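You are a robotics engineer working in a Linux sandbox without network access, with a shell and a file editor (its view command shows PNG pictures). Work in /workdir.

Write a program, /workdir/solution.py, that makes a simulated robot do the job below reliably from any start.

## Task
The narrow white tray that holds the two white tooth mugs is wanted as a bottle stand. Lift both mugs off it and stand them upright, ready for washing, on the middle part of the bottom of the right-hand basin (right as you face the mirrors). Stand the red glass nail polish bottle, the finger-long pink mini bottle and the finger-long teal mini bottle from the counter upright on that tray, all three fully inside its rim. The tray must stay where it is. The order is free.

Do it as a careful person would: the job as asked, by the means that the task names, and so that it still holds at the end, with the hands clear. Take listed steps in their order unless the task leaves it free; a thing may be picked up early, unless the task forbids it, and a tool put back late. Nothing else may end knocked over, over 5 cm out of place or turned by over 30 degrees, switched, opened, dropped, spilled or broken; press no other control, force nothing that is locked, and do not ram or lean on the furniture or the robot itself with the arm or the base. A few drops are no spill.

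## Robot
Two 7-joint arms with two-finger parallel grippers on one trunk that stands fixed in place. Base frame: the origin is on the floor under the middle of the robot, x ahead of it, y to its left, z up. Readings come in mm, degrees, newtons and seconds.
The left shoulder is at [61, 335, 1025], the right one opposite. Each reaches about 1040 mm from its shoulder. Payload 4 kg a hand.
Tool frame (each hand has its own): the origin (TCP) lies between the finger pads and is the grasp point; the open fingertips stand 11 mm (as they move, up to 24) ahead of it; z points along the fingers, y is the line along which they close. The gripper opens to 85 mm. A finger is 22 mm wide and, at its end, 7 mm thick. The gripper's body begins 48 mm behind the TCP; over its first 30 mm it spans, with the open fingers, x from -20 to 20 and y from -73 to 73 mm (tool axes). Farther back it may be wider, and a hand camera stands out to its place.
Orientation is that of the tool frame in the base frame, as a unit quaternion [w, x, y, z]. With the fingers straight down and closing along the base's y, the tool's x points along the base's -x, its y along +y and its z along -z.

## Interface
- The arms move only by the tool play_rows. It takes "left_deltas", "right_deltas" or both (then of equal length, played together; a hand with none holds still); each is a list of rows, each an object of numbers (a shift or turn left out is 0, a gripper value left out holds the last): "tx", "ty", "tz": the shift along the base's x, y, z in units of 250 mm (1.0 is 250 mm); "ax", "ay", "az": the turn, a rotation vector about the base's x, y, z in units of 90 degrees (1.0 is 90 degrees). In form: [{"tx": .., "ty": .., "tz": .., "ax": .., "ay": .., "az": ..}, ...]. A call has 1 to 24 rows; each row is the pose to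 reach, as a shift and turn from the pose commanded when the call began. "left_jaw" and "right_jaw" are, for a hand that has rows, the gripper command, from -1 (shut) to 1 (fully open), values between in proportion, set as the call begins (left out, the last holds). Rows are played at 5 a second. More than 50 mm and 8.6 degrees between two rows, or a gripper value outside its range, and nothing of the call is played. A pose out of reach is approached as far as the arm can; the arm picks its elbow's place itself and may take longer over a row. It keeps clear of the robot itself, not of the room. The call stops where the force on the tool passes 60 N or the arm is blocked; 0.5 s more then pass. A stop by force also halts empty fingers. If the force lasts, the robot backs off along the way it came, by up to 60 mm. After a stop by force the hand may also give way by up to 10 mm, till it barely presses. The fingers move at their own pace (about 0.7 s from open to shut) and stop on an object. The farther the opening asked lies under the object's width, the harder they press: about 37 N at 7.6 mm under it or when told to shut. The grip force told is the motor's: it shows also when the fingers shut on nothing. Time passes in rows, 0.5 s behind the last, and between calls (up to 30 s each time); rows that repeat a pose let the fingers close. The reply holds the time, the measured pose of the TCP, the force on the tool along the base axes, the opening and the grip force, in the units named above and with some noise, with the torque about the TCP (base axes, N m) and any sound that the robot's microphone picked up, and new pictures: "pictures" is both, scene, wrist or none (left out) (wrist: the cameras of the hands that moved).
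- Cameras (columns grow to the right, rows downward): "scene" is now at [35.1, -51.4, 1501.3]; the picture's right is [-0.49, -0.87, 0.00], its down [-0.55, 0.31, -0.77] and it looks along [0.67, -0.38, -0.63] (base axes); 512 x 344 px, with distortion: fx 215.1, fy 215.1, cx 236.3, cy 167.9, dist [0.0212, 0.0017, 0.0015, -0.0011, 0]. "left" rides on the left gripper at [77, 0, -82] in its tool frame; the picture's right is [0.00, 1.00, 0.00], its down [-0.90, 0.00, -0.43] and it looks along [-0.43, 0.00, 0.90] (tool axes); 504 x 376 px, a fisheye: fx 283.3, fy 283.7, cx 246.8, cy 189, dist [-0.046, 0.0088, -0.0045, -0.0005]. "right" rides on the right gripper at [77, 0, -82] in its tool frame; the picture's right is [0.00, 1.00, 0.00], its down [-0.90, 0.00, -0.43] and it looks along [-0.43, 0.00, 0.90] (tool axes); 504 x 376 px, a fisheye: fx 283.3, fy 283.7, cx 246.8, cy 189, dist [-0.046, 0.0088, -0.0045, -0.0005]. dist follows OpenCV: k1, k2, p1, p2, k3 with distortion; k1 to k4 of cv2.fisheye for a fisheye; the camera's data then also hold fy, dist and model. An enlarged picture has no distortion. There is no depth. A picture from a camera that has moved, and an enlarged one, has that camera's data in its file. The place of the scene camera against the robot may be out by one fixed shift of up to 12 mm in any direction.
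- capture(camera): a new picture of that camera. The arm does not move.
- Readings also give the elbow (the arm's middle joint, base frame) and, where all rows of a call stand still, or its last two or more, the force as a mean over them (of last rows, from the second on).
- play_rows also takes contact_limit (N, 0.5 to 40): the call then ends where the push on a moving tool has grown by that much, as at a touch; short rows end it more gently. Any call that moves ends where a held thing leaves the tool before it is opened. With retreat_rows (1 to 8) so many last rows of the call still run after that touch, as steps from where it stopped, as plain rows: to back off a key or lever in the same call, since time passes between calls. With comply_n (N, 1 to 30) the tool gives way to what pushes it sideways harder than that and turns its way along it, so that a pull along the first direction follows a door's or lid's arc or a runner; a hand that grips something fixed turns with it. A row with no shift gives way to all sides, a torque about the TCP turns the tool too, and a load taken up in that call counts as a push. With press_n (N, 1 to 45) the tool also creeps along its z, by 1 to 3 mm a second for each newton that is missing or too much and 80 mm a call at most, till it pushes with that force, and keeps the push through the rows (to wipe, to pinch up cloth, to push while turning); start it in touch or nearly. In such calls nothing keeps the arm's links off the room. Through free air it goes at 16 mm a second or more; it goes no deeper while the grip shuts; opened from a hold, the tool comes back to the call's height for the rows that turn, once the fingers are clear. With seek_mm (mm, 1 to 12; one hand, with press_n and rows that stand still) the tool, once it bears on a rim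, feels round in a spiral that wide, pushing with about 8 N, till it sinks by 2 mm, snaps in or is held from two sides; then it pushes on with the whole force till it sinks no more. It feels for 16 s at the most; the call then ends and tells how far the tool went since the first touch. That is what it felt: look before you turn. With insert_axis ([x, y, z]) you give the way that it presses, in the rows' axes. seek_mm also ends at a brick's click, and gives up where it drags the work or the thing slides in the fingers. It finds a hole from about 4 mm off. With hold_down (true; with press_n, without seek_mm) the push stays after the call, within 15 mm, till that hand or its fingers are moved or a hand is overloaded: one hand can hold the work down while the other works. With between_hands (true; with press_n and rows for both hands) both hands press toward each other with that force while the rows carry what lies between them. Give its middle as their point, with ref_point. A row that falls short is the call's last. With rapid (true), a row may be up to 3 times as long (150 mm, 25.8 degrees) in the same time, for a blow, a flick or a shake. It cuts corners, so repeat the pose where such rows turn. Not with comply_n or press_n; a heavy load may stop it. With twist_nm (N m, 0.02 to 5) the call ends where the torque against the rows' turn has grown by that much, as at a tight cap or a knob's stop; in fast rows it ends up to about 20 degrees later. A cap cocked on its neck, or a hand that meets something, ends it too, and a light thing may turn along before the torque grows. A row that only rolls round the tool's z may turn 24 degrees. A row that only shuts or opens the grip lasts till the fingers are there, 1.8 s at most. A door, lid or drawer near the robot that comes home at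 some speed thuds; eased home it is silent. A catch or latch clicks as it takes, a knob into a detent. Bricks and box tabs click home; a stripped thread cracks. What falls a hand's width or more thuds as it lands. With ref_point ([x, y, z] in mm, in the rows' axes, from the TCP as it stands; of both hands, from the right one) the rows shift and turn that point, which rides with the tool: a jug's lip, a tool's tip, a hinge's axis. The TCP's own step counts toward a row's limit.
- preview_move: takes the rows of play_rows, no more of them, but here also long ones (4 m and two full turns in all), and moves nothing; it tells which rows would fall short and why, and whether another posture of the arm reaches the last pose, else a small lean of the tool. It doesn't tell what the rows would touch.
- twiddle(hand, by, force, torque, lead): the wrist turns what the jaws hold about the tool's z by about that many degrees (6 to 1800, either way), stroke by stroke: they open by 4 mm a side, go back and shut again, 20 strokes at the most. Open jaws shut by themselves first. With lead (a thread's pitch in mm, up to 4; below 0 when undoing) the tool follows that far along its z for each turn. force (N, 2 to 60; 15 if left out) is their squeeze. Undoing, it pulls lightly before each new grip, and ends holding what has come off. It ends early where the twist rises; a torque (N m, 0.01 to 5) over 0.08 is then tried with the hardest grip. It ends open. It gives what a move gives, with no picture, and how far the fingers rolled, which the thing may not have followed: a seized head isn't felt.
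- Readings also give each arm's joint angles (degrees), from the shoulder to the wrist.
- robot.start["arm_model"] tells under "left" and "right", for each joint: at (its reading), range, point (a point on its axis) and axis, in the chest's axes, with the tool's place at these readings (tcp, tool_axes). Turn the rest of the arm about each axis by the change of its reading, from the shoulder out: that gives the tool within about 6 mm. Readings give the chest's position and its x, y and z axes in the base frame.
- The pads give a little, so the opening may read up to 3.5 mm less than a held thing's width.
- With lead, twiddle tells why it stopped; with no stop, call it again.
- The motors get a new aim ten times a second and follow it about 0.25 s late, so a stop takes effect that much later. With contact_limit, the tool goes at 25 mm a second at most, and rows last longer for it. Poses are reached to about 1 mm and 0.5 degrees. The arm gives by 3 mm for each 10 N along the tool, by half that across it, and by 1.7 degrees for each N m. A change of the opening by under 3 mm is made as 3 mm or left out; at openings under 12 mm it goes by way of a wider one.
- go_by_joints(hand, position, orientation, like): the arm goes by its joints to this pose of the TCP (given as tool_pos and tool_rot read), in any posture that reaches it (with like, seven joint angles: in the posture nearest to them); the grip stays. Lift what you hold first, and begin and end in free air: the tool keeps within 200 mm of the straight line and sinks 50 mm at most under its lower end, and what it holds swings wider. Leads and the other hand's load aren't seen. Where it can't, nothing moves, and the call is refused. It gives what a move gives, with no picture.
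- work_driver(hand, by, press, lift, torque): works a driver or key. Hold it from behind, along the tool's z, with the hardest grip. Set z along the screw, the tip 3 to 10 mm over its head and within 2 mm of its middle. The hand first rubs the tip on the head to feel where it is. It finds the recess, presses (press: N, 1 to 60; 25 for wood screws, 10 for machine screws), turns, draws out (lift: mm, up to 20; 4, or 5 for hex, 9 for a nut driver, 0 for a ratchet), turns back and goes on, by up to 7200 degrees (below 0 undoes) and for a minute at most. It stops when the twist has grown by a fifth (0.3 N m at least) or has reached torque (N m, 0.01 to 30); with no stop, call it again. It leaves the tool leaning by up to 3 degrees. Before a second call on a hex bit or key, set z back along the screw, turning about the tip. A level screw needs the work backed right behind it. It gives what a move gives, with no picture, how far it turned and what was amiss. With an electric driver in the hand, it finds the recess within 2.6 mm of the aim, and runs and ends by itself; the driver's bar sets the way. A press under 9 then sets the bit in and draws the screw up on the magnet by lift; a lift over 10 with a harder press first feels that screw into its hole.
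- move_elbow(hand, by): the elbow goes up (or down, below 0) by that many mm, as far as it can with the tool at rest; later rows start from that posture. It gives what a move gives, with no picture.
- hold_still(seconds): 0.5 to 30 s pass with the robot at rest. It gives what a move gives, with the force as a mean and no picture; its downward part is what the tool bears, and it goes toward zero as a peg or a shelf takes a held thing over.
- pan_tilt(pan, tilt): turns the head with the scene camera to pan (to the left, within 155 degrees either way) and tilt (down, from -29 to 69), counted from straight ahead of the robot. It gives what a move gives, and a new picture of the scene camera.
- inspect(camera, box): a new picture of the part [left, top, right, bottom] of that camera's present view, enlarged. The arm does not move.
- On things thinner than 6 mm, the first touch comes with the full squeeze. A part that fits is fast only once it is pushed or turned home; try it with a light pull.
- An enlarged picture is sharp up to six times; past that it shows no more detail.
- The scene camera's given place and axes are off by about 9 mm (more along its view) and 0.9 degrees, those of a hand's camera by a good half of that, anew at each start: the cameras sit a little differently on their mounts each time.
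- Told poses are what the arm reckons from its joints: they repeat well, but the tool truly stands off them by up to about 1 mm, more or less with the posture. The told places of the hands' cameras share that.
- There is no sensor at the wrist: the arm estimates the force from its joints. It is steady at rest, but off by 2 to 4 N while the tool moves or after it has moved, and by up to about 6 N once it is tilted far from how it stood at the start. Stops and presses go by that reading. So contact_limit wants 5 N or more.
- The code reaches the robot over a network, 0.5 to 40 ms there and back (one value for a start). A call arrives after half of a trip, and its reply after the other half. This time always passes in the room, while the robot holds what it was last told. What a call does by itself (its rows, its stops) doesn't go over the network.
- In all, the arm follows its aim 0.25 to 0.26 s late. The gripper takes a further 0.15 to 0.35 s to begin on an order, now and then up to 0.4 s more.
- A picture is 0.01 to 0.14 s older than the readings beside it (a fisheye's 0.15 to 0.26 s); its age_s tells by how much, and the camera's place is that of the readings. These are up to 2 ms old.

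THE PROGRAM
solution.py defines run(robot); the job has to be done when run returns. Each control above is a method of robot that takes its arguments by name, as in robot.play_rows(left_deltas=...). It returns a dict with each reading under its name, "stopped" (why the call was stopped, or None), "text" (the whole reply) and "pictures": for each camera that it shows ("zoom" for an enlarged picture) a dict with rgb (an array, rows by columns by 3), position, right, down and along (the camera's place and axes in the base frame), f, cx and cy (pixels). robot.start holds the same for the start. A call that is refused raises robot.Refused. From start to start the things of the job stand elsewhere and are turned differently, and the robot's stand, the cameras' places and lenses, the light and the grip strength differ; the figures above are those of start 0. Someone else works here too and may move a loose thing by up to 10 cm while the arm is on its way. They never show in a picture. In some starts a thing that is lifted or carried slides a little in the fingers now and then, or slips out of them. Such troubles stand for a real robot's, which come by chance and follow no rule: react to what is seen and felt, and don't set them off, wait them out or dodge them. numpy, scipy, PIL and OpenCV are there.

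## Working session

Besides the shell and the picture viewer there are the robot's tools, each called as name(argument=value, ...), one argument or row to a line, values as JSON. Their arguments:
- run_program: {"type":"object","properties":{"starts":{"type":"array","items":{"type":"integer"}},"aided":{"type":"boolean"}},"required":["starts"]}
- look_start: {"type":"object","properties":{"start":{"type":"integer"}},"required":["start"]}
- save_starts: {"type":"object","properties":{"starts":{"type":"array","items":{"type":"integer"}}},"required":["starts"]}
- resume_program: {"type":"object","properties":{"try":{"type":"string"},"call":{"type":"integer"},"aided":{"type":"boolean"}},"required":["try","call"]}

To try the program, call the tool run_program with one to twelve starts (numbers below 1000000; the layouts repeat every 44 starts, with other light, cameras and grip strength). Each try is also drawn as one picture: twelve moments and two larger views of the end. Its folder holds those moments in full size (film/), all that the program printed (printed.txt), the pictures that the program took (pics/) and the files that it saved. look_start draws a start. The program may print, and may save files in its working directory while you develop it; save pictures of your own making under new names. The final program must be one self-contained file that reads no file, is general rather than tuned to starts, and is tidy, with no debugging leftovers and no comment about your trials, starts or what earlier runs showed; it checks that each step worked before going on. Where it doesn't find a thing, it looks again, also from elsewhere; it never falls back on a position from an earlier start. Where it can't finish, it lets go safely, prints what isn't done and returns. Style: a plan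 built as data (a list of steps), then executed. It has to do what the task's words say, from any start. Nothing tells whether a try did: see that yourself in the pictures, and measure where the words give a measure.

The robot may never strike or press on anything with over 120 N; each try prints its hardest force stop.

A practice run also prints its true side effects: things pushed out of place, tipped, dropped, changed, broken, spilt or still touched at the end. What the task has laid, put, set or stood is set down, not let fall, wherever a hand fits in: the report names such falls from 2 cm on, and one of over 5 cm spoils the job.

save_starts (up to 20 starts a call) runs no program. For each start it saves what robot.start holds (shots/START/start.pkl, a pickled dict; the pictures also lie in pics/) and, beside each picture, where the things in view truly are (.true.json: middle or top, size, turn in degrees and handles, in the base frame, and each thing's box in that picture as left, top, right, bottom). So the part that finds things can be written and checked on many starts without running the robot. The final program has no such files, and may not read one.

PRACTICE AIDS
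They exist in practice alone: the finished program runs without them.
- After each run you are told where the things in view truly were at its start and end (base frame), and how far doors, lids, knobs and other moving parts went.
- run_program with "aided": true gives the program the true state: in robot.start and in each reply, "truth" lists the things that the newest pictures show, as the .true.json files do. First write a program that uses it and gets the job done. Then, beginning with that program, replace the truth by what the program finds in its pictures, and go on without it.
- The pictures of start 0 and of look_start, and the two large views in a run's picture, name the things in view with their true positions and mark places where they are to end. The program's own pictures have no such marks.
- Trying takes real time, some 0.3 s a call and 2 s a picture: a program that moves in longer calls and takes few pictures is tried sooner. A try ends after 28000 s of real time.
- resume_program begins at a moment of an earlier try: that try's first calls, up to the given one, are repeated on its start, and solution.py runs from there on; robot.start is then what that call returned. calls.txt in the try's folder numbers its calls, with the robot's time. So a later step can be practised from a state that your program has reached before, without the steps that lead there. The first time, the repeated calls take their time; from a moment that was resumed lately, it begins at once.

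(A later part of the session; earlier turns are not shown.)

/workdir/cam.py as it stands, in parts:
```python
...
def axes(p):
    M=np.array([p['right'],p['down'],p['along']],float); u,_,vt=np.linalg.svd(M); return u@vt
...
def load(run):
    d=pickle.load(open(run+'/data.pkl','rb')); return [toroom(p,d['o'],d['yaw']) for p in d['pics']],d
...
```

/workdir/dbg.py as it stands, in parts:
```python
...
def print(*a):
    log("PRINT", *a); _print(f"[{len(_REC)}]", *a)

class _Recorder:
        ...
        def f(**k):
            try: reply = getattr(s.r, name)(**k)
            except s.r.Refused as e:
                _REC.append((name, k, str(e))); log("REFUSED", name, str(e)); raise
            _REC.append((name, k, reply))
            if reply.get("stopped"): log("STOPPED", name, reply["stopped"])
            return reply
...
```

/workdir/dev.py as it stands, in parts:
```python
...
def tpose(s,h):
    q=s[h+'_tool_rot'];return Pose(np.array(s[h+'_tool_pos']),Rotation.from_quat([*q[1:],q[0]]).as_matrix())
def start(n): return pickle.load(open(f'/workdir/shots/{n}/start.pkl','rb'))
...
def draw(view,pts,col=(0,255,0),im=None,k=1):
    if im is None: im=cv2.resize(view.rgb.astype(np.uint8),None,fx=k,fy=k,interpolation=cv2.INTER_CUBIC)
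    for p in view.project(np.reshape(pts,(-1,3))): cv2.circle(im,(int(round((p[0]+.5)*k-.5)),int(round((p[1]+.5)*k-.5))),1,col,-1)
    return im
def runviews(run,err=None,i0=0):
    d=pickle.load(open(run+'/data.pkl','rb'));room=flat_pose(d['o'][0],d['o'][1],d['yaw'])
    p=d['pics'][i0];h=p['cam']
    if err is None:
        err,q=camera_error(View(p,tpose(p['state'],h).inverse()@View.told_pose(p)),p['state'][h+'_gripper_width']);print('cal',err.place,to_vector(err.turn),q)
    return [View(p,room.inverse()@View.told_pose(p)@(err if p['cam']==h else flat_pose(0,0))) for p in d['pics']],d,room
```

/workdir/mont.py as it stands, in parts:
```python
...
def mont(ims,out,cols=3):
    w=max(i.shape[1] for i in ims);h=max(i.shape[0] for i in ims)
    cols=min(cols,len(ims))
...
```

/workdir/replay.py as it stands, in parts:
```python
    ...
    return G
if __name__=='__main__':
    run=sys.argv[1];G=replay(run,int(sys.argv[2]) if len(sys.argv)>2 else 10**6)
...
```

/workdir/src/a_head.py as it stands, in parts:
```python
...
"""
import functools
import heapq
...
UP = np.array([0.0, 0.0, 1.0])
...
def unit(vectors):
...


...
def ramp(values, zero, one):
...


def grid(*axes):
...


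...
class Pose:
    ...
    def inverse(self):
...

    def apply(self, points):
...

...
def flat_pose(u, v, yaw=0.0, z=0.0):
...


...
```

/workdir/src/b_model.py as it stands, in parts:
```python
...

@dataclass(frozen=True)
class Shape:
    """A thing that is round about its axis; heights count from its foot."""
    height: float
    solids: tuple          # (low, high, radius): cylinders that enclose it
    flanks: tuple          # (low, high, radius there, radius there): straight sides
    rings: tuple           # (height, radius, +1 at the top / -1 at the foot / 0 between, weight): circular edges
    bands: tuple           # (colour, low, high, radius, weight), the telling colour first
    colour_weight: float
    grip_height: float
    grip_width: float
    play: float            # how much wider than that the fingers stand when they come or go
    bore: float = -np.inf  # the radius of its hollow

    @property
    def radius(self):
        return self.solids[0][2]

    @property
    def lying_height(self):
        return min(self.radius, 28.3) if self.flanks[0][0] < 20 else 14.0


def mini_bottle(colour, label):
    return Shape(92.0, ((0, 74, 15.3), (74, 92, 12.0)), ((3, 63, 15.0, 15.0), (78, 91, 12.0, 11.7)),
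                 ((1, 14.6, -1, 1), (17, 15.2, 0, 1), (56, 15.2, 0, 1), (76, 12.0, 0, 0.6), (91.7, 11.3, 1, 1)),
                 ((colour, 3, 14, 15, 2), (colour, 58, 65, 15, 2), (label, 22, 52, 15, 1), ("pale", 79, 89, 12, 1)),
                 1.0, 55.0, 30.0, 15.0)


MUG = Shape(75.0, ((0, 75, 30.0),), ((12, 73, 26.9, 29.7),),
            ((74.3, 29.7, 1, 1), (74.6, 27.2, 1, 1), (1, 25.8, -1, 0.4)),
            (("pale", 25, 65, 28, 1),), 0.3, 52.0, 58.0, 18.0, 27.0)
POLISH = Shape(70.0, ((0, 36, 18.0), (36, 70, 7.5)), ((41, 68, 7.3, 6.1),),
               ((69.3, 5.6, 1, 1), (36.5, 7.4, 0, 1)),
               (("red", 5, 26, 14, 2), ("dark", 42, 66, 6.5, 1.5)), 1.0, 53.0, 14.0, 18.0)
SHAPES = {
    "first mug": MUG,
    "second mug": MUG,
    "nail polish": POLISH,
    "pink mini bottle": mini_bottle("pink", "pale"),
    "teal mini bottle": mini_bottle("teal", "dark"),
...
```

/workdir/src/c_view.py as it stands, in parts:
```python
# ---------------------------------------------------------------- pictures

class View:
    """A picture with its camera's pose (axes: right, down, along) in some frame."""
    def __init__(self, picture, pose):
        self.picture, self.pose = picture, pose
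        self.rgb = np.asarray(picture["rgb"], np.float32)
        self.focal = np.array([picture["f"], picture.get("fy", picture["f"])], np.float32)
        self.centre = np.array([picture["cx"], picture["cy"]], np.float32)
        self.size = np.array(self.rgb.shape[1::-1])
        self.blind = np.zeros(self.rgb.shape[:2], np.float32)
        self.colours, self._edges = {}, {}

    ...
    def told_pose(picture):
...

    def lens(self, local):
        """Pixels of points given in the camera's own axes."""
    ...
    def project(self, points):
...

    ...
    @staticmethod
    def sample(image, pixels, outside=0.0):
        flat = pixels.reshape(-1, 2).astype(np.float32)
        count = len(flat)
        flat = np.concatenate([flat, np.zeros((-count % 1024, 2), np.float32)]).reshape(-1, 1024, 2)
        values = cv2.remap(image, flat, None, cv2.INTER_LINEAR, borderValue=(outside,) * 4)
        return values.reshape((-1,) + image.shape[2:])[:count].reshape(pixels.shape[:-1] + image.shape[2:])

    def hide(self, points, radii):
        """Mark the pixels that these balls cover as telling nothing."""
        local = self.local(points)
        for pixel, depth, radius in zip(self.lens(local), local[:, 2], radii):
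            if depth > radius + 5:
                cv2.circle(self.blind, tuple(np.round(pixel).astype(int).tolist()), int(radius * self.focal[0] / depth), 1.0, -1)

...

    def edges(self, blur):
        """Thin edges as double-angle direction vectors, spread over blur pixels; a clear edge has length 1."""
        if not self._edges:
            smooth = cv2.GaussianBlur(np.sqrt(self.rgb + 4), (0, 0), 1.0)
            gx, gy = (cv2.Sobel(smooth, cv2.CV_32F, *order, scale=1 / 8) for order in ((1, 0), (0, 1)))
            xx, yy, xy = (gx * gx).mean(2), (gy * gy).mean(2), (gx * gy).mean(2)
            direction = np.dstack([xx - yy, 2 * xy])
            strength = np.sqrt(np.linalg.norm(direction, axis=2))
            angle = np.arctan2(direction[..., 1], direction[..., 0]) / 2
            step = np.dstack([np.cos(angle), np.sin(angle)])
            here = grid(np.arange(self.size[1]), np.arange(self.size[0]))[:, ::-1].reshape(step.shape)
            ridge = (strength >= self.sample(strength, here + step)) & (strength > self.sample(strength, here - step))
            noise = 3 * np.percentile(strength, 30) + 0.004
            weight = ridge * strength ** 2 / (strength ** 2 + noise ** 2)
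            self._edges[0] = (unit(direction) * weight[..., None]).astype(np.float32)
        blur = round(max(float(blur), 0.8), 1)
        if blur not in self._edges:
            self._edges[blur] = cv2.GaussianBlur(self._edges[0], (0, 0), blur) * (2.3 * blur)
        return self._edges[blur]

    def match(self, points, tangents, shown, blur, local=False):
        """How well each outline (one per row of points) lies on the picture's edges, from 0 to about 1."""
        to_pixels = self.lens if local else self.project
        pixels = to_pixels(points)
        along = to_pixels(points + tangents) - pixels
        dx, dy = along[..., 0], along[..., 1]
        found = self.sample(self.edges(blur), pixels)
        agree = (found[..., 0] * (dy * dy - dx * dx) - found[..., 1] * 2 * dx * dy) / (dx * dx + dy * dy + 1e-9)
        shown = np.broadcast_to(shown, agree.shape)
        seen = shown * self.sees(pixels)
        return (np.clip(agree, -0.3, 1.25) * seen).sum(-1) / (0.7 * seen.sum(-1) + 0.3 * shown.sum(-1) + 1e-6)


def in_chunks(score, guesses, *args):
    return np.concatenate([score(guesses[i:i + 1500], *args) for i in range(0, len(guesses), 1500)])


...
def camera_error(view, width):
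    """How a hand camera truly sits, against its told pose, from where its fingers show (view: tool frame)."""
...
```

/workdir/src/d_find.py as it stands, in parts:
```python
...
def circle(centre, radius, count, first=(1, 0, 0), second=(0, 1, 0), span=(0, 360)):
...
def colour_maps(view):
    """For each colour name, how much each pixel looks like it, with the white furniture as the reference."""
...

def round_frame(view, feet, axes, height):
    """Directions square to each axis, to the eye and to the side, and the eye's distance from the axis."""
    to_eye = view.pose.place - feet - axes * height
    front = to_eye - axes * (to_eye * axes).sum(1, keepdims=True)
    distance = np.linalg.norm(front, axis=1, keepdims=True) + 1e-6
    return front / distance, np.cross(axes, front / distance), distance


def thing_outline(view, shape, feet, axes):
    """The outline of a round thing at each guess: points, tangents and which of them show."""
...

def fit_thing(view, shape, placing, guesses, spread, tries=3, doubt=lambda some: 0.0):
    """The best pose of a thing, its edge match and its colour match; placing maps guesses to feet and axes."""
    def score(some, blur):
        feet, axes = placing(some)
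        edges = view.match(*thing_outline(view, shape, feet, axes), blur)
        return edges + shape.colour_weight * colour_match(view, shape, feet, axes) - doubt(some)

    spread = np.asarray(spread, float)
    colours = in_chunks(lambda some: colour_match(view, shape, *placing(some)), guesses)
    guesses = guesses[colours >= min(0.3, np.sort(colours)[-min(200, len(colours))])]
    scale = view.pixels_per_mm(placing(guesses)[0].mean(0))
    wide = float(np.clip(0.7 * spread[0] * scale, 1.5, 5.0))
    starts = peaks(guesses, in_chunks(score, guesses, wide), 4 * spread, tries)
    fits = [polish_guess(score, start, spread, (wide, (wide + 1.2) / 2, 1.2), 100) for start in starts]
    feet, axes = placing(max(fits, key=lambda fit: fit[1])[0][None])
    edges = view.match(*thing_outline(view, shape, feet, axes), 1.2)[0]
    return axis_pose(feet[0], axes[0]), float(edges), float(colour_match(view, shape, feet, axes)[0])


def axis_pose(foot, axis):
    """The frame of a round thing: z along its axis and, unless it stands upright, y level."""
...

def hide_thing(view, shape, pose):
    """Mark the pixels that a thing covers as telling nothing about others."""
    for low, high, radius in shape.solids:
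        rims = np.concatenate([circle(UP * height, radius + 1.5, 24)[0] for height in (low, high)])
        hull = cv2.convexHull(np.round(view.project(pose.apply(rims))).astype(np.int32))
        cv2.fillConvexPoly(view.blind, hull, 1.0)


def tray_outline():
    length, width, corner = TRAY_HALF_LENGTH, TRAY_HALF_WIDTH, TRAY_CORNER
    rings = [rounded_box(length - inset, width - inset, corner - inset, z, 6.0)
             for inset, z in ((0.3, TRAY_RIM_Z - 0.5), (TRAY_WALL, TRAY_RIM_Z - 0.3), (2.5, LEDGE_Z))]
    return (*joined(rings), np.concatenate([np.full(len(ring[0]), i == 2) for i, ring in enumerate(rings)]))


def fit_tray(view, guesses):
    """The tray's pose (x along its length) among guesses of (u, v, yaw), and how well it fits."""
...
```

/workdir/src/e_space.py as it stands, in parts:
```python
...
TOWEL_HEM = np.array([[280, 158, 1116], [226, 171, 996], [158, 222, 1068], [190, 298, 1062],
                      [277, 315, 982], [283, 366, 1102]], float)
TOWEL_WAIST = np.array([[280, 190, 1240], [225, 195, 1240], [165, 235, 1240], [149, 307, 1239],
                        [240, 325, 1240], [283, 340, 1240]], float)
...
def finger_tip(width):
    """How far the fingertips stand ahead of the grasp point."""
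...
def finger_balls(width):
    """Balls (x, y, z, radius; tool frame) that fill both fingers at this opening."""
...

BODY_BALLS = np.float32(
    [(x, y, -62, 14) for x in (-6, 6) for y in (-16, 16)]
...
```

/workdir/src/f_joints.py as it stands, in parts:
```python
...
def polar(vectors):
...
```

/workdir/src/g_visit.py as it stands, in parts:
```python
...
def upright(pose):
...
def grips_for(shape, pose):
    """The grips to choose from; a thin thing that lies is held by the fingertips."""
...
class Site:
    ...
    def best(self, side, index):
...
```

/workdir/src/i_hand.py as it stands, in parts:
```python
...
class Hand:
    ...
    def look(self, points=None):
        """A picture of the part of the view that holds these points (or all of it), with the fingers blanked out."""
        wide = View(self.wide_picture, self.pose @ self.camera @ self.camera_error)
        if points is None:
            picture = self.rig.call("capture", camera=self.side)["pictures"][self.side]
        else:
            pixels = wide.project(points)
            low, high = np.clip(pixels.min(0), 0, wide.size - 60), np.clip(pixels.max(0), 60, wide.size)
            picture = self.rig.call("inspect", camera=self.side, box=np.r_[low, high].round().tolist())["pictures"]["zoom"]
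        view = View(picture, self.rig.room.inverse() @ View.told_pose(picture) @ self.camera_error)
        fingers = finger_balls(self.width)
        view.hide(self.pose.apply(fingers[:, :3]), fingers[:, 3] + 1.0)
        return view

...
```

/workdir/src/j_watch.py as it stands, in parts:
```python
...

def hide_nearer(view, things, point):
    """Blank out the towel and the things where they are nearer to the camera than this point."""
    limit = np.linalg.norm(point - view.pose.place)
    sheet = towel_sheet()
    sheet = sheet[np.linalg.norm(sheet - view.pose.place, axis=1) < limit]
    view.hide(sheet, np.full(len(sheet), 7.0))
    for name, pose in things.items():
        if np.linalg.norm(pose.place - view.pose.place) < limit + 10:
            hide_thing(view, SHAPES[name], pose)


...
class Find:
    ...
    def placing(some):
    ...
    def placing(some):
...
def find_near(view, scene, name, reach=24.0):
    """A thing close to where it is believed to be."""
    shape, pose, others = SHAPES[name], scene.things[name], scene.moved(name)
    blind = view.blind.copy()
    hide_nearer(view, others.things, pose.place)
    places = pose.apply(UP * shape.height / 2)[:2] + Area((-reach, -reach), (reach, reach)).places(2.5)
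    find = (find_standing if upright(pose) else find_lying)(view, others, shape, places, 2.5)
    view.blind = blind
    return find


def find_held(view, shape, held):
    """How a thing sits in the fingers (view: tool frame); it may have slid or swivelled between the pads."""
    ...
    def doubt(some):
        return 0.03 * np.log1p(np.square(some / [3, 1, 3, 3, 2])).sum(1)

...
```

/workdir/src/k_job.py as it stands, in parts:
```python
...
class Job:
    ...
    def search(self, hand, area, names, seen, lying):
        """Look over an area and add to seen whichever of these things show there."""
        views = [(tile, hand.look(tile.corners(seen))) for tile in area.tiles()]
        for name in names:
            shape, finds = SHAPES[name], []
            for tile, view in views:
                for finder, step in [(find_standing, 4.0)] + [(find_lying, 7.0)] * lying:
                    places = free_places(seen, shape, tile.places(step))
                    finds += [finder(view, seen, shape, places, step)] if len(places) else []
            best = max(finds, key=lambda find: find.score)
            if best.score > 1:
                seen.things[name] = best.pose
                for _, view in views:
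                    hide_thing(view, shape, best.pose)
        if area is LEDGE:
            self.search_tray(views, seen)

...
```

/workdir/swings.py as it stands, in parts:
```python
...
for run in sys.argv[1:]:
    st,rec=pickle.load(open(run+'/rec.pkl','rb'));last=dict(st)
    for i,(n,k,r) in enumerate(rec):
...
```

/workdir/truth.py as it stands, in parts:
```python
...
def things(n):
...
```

```bash
cd /workdir && python - <<'E'
s=open('src/c_view.py').read()
s=s.replace("self.blind = np.zeros(self.rgb.shape[:2], np.float32)","self.free = np.full(self.rgb.shape[:2], 1e4, np.float32)      # how far each pixel sees before something known")
a=s.index('    def hide(self'); b=s.index('    def edges(self')
s=s[:a]+'''    def hide(self, points, depth=None):
        """Note that the hull of these points covers what lies behind it."""
        local = self.local(points)
        local = local[local[:, 2] > 10]
        if len(local):
            cover = np.full_like(self.free, 1e4)
            hull = cv2.convexHull(np.round(self.lens(local)).astype(np.int32))
            cv2.fillConvexPoly(cover, hull, float(local[:, 2].mean() if depth is None else depth))
            self.free = np.minimum(self.free, cv2.erode(cover, np.ones((3, 3))))

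    def sees(self, pixels, local):
        return ramp(self.sample(self.free, pixels, order=cv2.INTER_NEAREST) - local[..., 2], -2, 2)

'''+s[b:]
s=s.replace("def sample(image, pixels, outside=0.0):","def sample(image, pixels, order=cv2.INTER_LINEAR):").replace("cv2.remap(image, flat, None, cv2.INTER_LINEAR, borderValue=(outside,) * 4)","cv2.remap(image, flat, None, order)")
a=s.index('        to_pixels = self.lens'); b=s.index('def in_chunks')
s=s[:a]+'''        if not local:
            points, tangents = self.local(points), np.float32(tangents) @ np.float32(self.pose.turn)
        pixels = self.lens(points)
        along = self.lens(points + tangents) - pixels
        dx, dy = along[..., 0], along[..., 1]
        square = dx * dx + dy * dy + 1e-9
        found = self.sample(self.edges(blur), pixels)
        agree = (found[..., 0] * (dy * dy - dx * dx) - found[..., 1] * 2 * dx * dy) / square
        if foreshorten:
            shown = shown * np.minimum(1.3 * np.sqrt(square) * points[..., 2] / self.focal[0], 1)
        shown = np.broadcast_to(shown, agree.shape)
        seen = shown * self.sees(pixels, points)
        return (np.clip(agree, -0.3, 1.25) * seen).sum(-1) / (0.75 * seen.sum(-1) + 0.2 * shown.sum(-1) + 0.03 * agree.shape[-1])


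'''+s[b:]
s=s.replace("shown, blur, local=False):","shown, blur, local=False, foreshorten=False):")
open('src/c_view.py','w').write(s)

s=open('src/d_find.py').read()
a=s.index('def round_frame'); b=s.index('def fit_thing')
s=s[:a]+'''class Facing:
    """A round thing at many guesses, each with axes toward the eye, to the side and along the thing."""

    def __init__(self, view, shape, feet, axes):
        self.view, self.shape, self.feet = view, shape, np.float32(feet)[:, None]
        to_eye = view.pose.place - feet
        self.eye_height = np.float32((to_eye * axes).sum(1, keepdims=True))
        front = to_eye - axes * self.eye_height + 1e-4
        self.distance = np.float32(np.linalg.norm(front, axis=1, keepdims=True))
        self.axes = np.float32(np.stack([unit(front), np.cross(axes, unit(front)), axes], 1))

    def stack(self, *parts):
        return np.stack(np.broadcast_arrays(*parts, self.distance)[:3], -1).astype(np.float32)

    def off_axis(self, points, height):
        """How far from the axis the eye's ray to each point passes this height; endless if it ends before."""
        part = (self.eye_height - height) / (self.eye_height - points[..., 2] + 1e-4)
        off = np.hypot(self.distance + part * (points[..., 0] - self.distance), part * points[..., 1])
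        return np.where((part > 0) & (part < 1) & (np.abs(points[..., 2] - height) > 3), off, np.inf)

    def uncovered(self, points):
        return np.all([self.off_axis(points, height) > radius for height, radius in self.shape.sections], 0)

    def outline(self):
        """Points and tangents of its edges, and how much each of them counts."""
        points, tangents, shown = [], [], []
        for low, high, low_radius, high_radius in self.shape.flanks:
            count = round((high - low) / 3.5)
            heights, radii = np.linspace(low, high, count), np.linspace(low_radius, high_radius, count)
            flare = (high_radius - low_radius) / (high - low)
            front = np.clip((low_radius + flare * (self.eye_height - low)) / self.distance, -0.95, 0.95)
            for side in (np.sqrt(1 - front ** 2), -np.sqrt(1 - front ** 2)):
                points.append(self.stack(radii * front, radii * side, heights))
                tangents.append(self.stack(flare * front, flare * side, np.ones(count)))
                shown.append(self.uncovered(points[-1]))
        for height, radius, facing, weight in self.shape.rings:
            angles = np.linspace(-np.pi, np.pi, max(12, round(1.3 * radius)), endpoint=False)
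            points.append(self.stack(radius * np.cos(angles), radius * np.sin(angles), height))
            tangents.append(self.stack(-np.sin(angles), np.cos(angles), 0))
            if facing == "inside":
                shown.append(weight * (self.off_axis(points[-1], self.shape.height) < self.shape.bore - 1))
            else:
                whole = {"up": self.eye_height > height, "down": self.eye_height < height, "out": False}[facing]
                near_half = np.cos(angles) > radius / self.distance + 0.1
                shown.append(weight * ((near_half | whole) & self.uncovered(points[-1])))
        return self.feet + np.concatenate(points, 1) @ self.axes, np.concatenate(tangents, 1) @ self.axes, np.concatenate(shown, 1)

    def edge_match(self, blur):
        return self.view.match(*self.outline(), blur, foreshorten=True)

    def colour_match(self):
        """How well its colour bands show, with none of the main colour beside them."""
        view, maps = self.view, colour_maps(self.view)
        total = weights = 1e-6
        for colour, low, high, radius, weight in self.shape.bands:
            heights, across = grid(np.linspace(low, high, 3), [-0.6, 0, 0.6]).T
            points = self.stack(radius * np.sqrt(1 - across ** 2), radius * across, heights)
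            local = view.local(self.feet + points @ self.axes)
            pixels = view.lens(local)
            seen = view.sees(pixels, local) * self.uncovered(points) * (self.distance > radius)
            value = (view.sample(maps[colour], pixels) * seen).mean(1)
            if colour == self.shape.bands[0][0] and colour != "pale":
                beside = self.stack(0, (radius + 8) * np.sign(across + 0.1), heights)
                value -= 0.8 * (view.sample(maps[colour], view.project(self.feet + beside @ self.axes)) * seen).mean(1)
            total, weights = total + weight * value, weights + weight * (0.7 * seen.mean(1) + 0.3)
        return total / weights


'''+s[b:]
s=s.replace('''        feet, axes = placing(some)
        edges = view.match(*thing_outline(view, shape, feet, axes), blur)
        return edges + shape.colour_weight * colour_match(view, shape, feet, axes) - doubt(some)
''','''        facing = Facing(view, shape, *placing(some))
        return facing.edge_match(blur) + shape.colour_weight * facing.colour_match() - doubt(some)
''')
s=s.replace("colour_match(view, shape, *placing(some))","Facing(view, shape, *placing(some)).colour_match()")
s=s.replace('''    edges = view.match(*thing_outline(view, shape, feet, axes), 1.2)[0]
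    return axis_pose(feet[0], axes[0]), float(edges), float(colour_match(view, shape, feet, axes)[0])
''','''    facing = Facing(view, shape, feet, axes)
    return axis_pose(feet[0], axes[0]), float(facing.edge_match(1.2)[0]), float(facing.colour_match()[0])
''')
a=s.index('def hide_thing'); b=s.index('def tray_outline')
s=s[:a]+'''def hide_thing(view, shape, pose, depth=None):
    for low, high, radius in shape.solids:
        view.hide(pose.apply(np.concatenate([circle(UP * height, radius + 1, 24)[0] for height in (low, high)])), depth)


'''+s[b:]
open('src/d_find.py','w').write(s)

s=open('src/b_model.py').read()
s=s.replace('''    rings: tuple           # (height, radius, +1 at the top / -1 at the foot / 0 between, weight): circular edges
''','''    rings: tuple           # (height, radius, the way it faces, weight): circular edges
    sections: tuple        # (height, radius): discs within it that hide what lies beyond
''')
s=s.replace('''                 ((1, 14.6, -1, 1), (17, 15.2, 0, 1), (56, 15.2, 0, 1), (76, 12.0, 0, 0.6), (91.7, 11.3, 1, 1)),
''','''                 ((1, 14.6, "down", 1), (17, 15.2, "out", 1), (56, 15.2, "out", 1), (76, 12.0, "out", 0.6),
                  (91.7, 11.3, "up", 1.5)),
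                 ((1, 14.5), (64, 14.5), (91, 11.3)),
''')
s=s.replace('''((74.3, 29.7, 1, 1), (74.6, 27.2, 1, 1), (1, 25.8, -1, 0.4)),
''','''((74.3, 29.7, "up", 1), (74.6, 27.2, "up", 1), (1, 25.8, "down", 0.4), (5, 24.2, "inside", 0.7)),
            ((1, 25.5), (74.5, 29.5)),
''')
s=s.replace('''((69.3, 5.6, 1, 1), (36.5, 7.4, 0, 1)),
''','''((69.3, 5.6, "up", 1), (36.5, 7.4, "out", 1)),
               ((69, 5.6),),
''')
open('src/b_model.py','w').write(s)

s=open('src/j_watch.py').read()
a=s.index('def hide_nearer'); b=s.index('@dataclass\nclass Find')
s=s[:a]+'''def with_hidden(view, things):
    """The same view, knowing what these things and the towel cover."""
    view = copy.copy(view)
    for i in range(len(TOWEL_HEM) - 1):
        view.hide(np.r_[TOWEL_HEM[i:i + 2], TOWEL_WAIST[i:i + 2]], view.local(TOWEL_HEM[i:i + 2])[:, 2].min())
    for name, pose in things.items():
        hide_thing(view, SHAPES[name], pose)
    return view


'''+s[b:]
s=s.replace('''    blind = view.blind.copy()
    hide_nearer(view, others.things, pose.place)
''','').replace('''    find = (find_standing if upright(pose) else find_lying)(view, others, shape, places, 2.5)
    view.blind = blind
    return find
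''','''    return (find_standing if upright(pose) else find_lying)(with_hidden(view, others.things), others, shape, places, 2.5)
''')
a=s.index('    blind = view.blind.copy()')
s=s[:a]+'''    return fit_tray(with_hidden(view, scene.things), guesses)


'''
s=s.replace("return 0.03 * np.log1p(np.square(some / [3, 1, 3, 3, 2])).sum(1)","return 0.06 * np.log1p(np.square(some / [3, 2, 3, 3, 2]).sum(1)) + 0.02 * np.square(some[:, 1])")
open('src/j_watch.py','w').write(s)

s=open('src/i_hand.py').read()
s=s.replace('''        fingers = finger_balls(self.width)
        view.hide(self.pose.apply(fingers[:, :3]), fingers[:, 3] + 1.0)
''','''        for part in finger_blocks(self.width):
            view.hide(self.pose.apply(part))
''')
open('src/i_hand.py','w').write(s)
s=open('src/e_space.py').read()
s=s.replace('''BODY_BALLS =''','''def finger_blocks(width):
    """The corners of blocks (tool frame) that cover what the hand's own camera sees of it."""
    half, tip = width / 2, finger_tip(width)
    blocks = [grid([-11, 11], [half, half + 7], [tip, tip - 38]),
              grid([-7, 7], [half + 6, half + 14], [tip - 10, tip - 50]),
              np.r_[grid([-20, 20], [half + 1, half + 15], [tip - 38, tip - 48]), grid([-20, 20], [5, 20], [-85])],
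              np.r_[grid([-14, 14], [half + 8, half + 34], [tip - 44, tip - 54]), grid([-14, 14], [25, 40 + 0.4 * width], [-88])],
              grid([-20, 20], [0, 28], [-48, -85])]
    return blocks + [block * [1, -1, 1] for block in blocks]


BODY_BALLS =''',1)
open('src/e_space.py','w').write(s)
s=open('src/k_job.py').read()
s=s.replace("hide_thing(view, shape, best.pose)","hide_thing(view, shape, best.pose, depth=0)")
open('src/k_job.py','w').write(s)
s=open('src/a_head.py').read()
s=s.replace("import functools","import copy\nimport functools")
open('src/a_head.py','w').write(s)
s=open('dbg.py').read()
s=s.replace("view.blind.copy()","view.free.copy()")
open('dbg.py','w').write(s)
E
cat > heldtest.py <<'E'
from dev import *
def held_views(run):
    st,rec=pickle.load(open(run+'/rec.pkl','rb'));last=dict(st);err={}
    for h in('left','right'):
        p=st['pictures'][h];err[h]=camera_error(View(p,tpose(st,h).inverse()@View.told_pose(p)),85.2)[0]
    log=[l for l in open(run+'/log.txt') if ' held ' in l or ' TAKE ' in l];first=None
    for l in log:
        if ' TAKE ' in l: first=None;continue
        i=int(l[1:l.index(']')]);name=next(n for n in SHAPES if n in l)
        if first is None:
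            w=l[l.index('was [')+5:];pl=np.array(w[:w.index(']')].split(),float);lean=np.radians(float(w[w.index('lean')+4:].split()[0]))
            first=(pl,lean)
        n,k,r=rec[i-1];h=k['camera'];s=[x[2] for x in rec[:i] if not isinstance(x[2],str) and h+'_tool_pos' in x[2]][-1]
        p=list(r['pictures'].values())[0];v=View(p,tpose(s,h).inverse()@View.told_pose(p)@err[h])
        for b in finger_blocks(s[h+'_gripper_width']): v.hide(b)
        g=min(grips_for(SHAPES[name],flat_pose(0,0)),key=lambda g:np.linalg.norm(g.held.place-first[0]))
        yield i,name,v,g
def ov(v,shape,p,txt):
    im=v.rgb.copy();m=v.free<5000;im[m]=im[m]*0.8+np.array([0,0,40]);im=im.clip(0,255).astype(np.uint8)
    o=Facing(v,shape,p.place[None],p.turn[None,:,2]).outline();loc=v.local(o[0]);ok=(o[2]*v.sees(v.lens(loc),loc))>0.2
    draw(v,o[0][ok],im=im);cv2.putText(im,txt,(5,20),0,0.6,(255,255,0),2);return im
if __name__=='__main__':
    ims=[];show=list(map(int,sys.argv[2:]))
    for i,name,v,g in held_views(sys.argv[1]):
        t=time.time();f=find_held(v,SHAPES[name],g.held);ax=g.held.turn[:,2];d=f.pose.place-g.held.place
        print(i,name[:5],f'tilt{180-polar(ax):.0f}{"o" if ax[0]>0 else "u"} along {d@ax:.1f} across {d@np.cross([0,1,0],ax):.1f} y {d[1]:.1f} rot',np.degrees(np.cross(ax,f.pose.turn[:,2])).round(1),f'e{f.edges:.2f} c{f.colours:.2f} {time.time()-t:.1f}s')
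        if i in show: ims.append(ov(v,SHAPES[name],f.pose,str(i)))
    if ims: mont(ims,'v/a.png',3)
E
python heldtest.py runs/012_start0 29 58 92 168 229 ; grep "held nail" runs/012_start0/log.txt | head -3
```

```text
29 first tilt36o along -0.4 across -5.5 y -0.5 rot [-0.1  4.   0.2] e0.41 c0.63 0.2s
33 first tilt36o along 0.9 across -4.6 y -0.6 rot [0.3 3.4 0.4] e0.46 c0.63 0.2s
36 first tilt36o along 0.6 across -4.4 y -0.7 rot [0.3 3.1 0.4] e0.45 c0.63 0.2s
58 first tilt54o along 0.6 across 9.6 y 2.9 rot [ -1.9 -10.5  -2.6] e0.38 c0.86 0.2s
62 first tilt54o along 2.1 across 12.4 y -1.5 rot [  0.8 -11.2   1.2] e0.52 c0.81 0.2s
65 first tilt54o along 0.5 across 10.8 y 1.9 rot [ -1.3 -10.6  -1.8] e0.44 c0.87 0.2s
92 pink  tilt46o along 7.3 across -20.9 y 1.2 rot [-1.  13.8 -1. ] e0.70 c0.40 0.3s
96 pink  tilt46o along 3.3 across -19.3 y -1.0 rot [-0.1 12.9 -0.1] e0.72 c0.40 0.3s
99 pink  tilt46o along -0.2 across 4.3 y -0.3 rot [-0.4 -2.2 -0.4] e0.57 c0.37 0.3s
104 pink  tilt46o along 1.9 across -19.4 y 2.2 rot [-1.6 12.9 -1.6] e0.70 c0.40 0.3s
107 pink  tilt46o along 4.0 across 8.6 y 2.2 rot [-1.8 -3.8 -1.9] e0.62 c0.40 0.3s
116 pink  tilt46o along 1.7 across -18.2 y 2.0 rot [-1.4 12.7 -1.5] e0.69 c0.35 0.3s
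119 pink  tilt46o along 1.5 across -17.9 y -1.1 rot [-0.1 12.7 -0.1] e0.77 c0.40 0.3s
129 pink  tilt46o along 1.3 across -17.9 y 0.4 rot [-0.6 12.6 -0.6] e0.78 c0.40 0.3s
168 teal  tilt46u along -0.5 across 0.3 y 0.2 rot [-0.1 -0.3  0.1] e0.42 c0.90 0.3s
172 teal  tilt46u along -0.3 across -3.5 y 0.3 rot [-0.5  3.3  0.5] e0.49 c0.86 0.3s
175 teal  tilt46u along -0.4 across -3.6 y 0.5 rot [-0.4  2.4  0.4] e0.50 c0.84 0.3s
222 nail  tilt46o along -0.2 across 6.3 y 0.4 rot [-0.6 -1.9 -0.7] e0.63 c0.71 0.1s
226 nail  tilt46o along 4.1 across -0.1 y 1.0 rot [-1.2  5.4 -1.3] e0.56 c0.71 0.1s
229 nail  tilt46o along -2.0 across 0.9 y 1.6 rot [-1.3  4.9 -1.3] e0.57 c0.71 0.1s
250 pink  tilt46u along 10.3 across 6.0 y -1.3 rot [ 1.5 -6.7 -1.5] e0.27 c0.68 0.3s
288 teal  tilt38o along -4.5 across -0.5 y -1.1 rot [0.1 2.3 0.1] e0.27 c0.90 0.2s
291 teal  tilt38o along -3.9 across -0.3 y -1.2 rot [0.4 2.3 0.3] e0.23 c0.92 0.2s
294 teal  tilt38o along -4.0 across -0.2 y 0.2 rot [-0.2  2.2 -0.1] e0.27 c0.91 0.2s
332 teal  tilt38o along -5.9 across 0.2 y -1.2 rot [0.6 2.2 0.5] e0.31 c0.94 0.2s
335 teal  tilt38o along -11.6 across 0.4 y 0.1 rot [0.  1.8 0. ] e0.38 c0.94 0.2s
338 teal  tilt38o along -13.7 across -0.1 y -0.0 rot [0.2 2.3 0.2] e0.42 c0.96 0.2s
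346 teal  tilt38o along 2.2 across 0.8 y -0.9 rot [0.8 2.1 0.6] e0.29 c0.93 0.2s
349 teal  tilt38o along 5.5 across 0.3 y 0.6 rot [-0.3  3.1 -0.3] e0.31 c0.97 0.2s
415 teal  tilt38o along -9.4 across 7.3 y -0.6 rot [ 0.9 -7.8  0.7] e0.19 c0.40 0.2s
419 teal  tilt38o along -1.4 across -1.8 y 0.7 rot [-0.5  1.9 -0.4] e0.13 c0.40 0.2s
422 teal  tilt38o along 3.0 across 3.1 y -0.0 rot [ 0.4 -0.1  0.3] e0.11 c0.40 0.2s
427 teal  tilt38o along -3.5 across 1.0 y -1.7 rot [1.8 0.2 1.4] e0.14 c0.40 0.2s
430 teal  tilt38o along 1.0 across 33.7 y 1.5 rot [ -2.1 -18.2  -1.6] e0.00 c0.71 0.2s
[222] held nail polish [-41.1   2.6  30.7] lean130.7 e0.50 c0.78 s1.43 was [-38.1   0.   36.8] lean134.0
[226] held nail polish [-40.3   0.3  32. ] lean132.6 e0.43 c0.87 s1.40 was [-41.1   2.6  30.7] lean130.7
[229] held nail polish [-42.2   0.6  33.9] lean131.4 e0.17 c0.93 s1.02 was [-40.3   0.3  32. ] lean132.6
```

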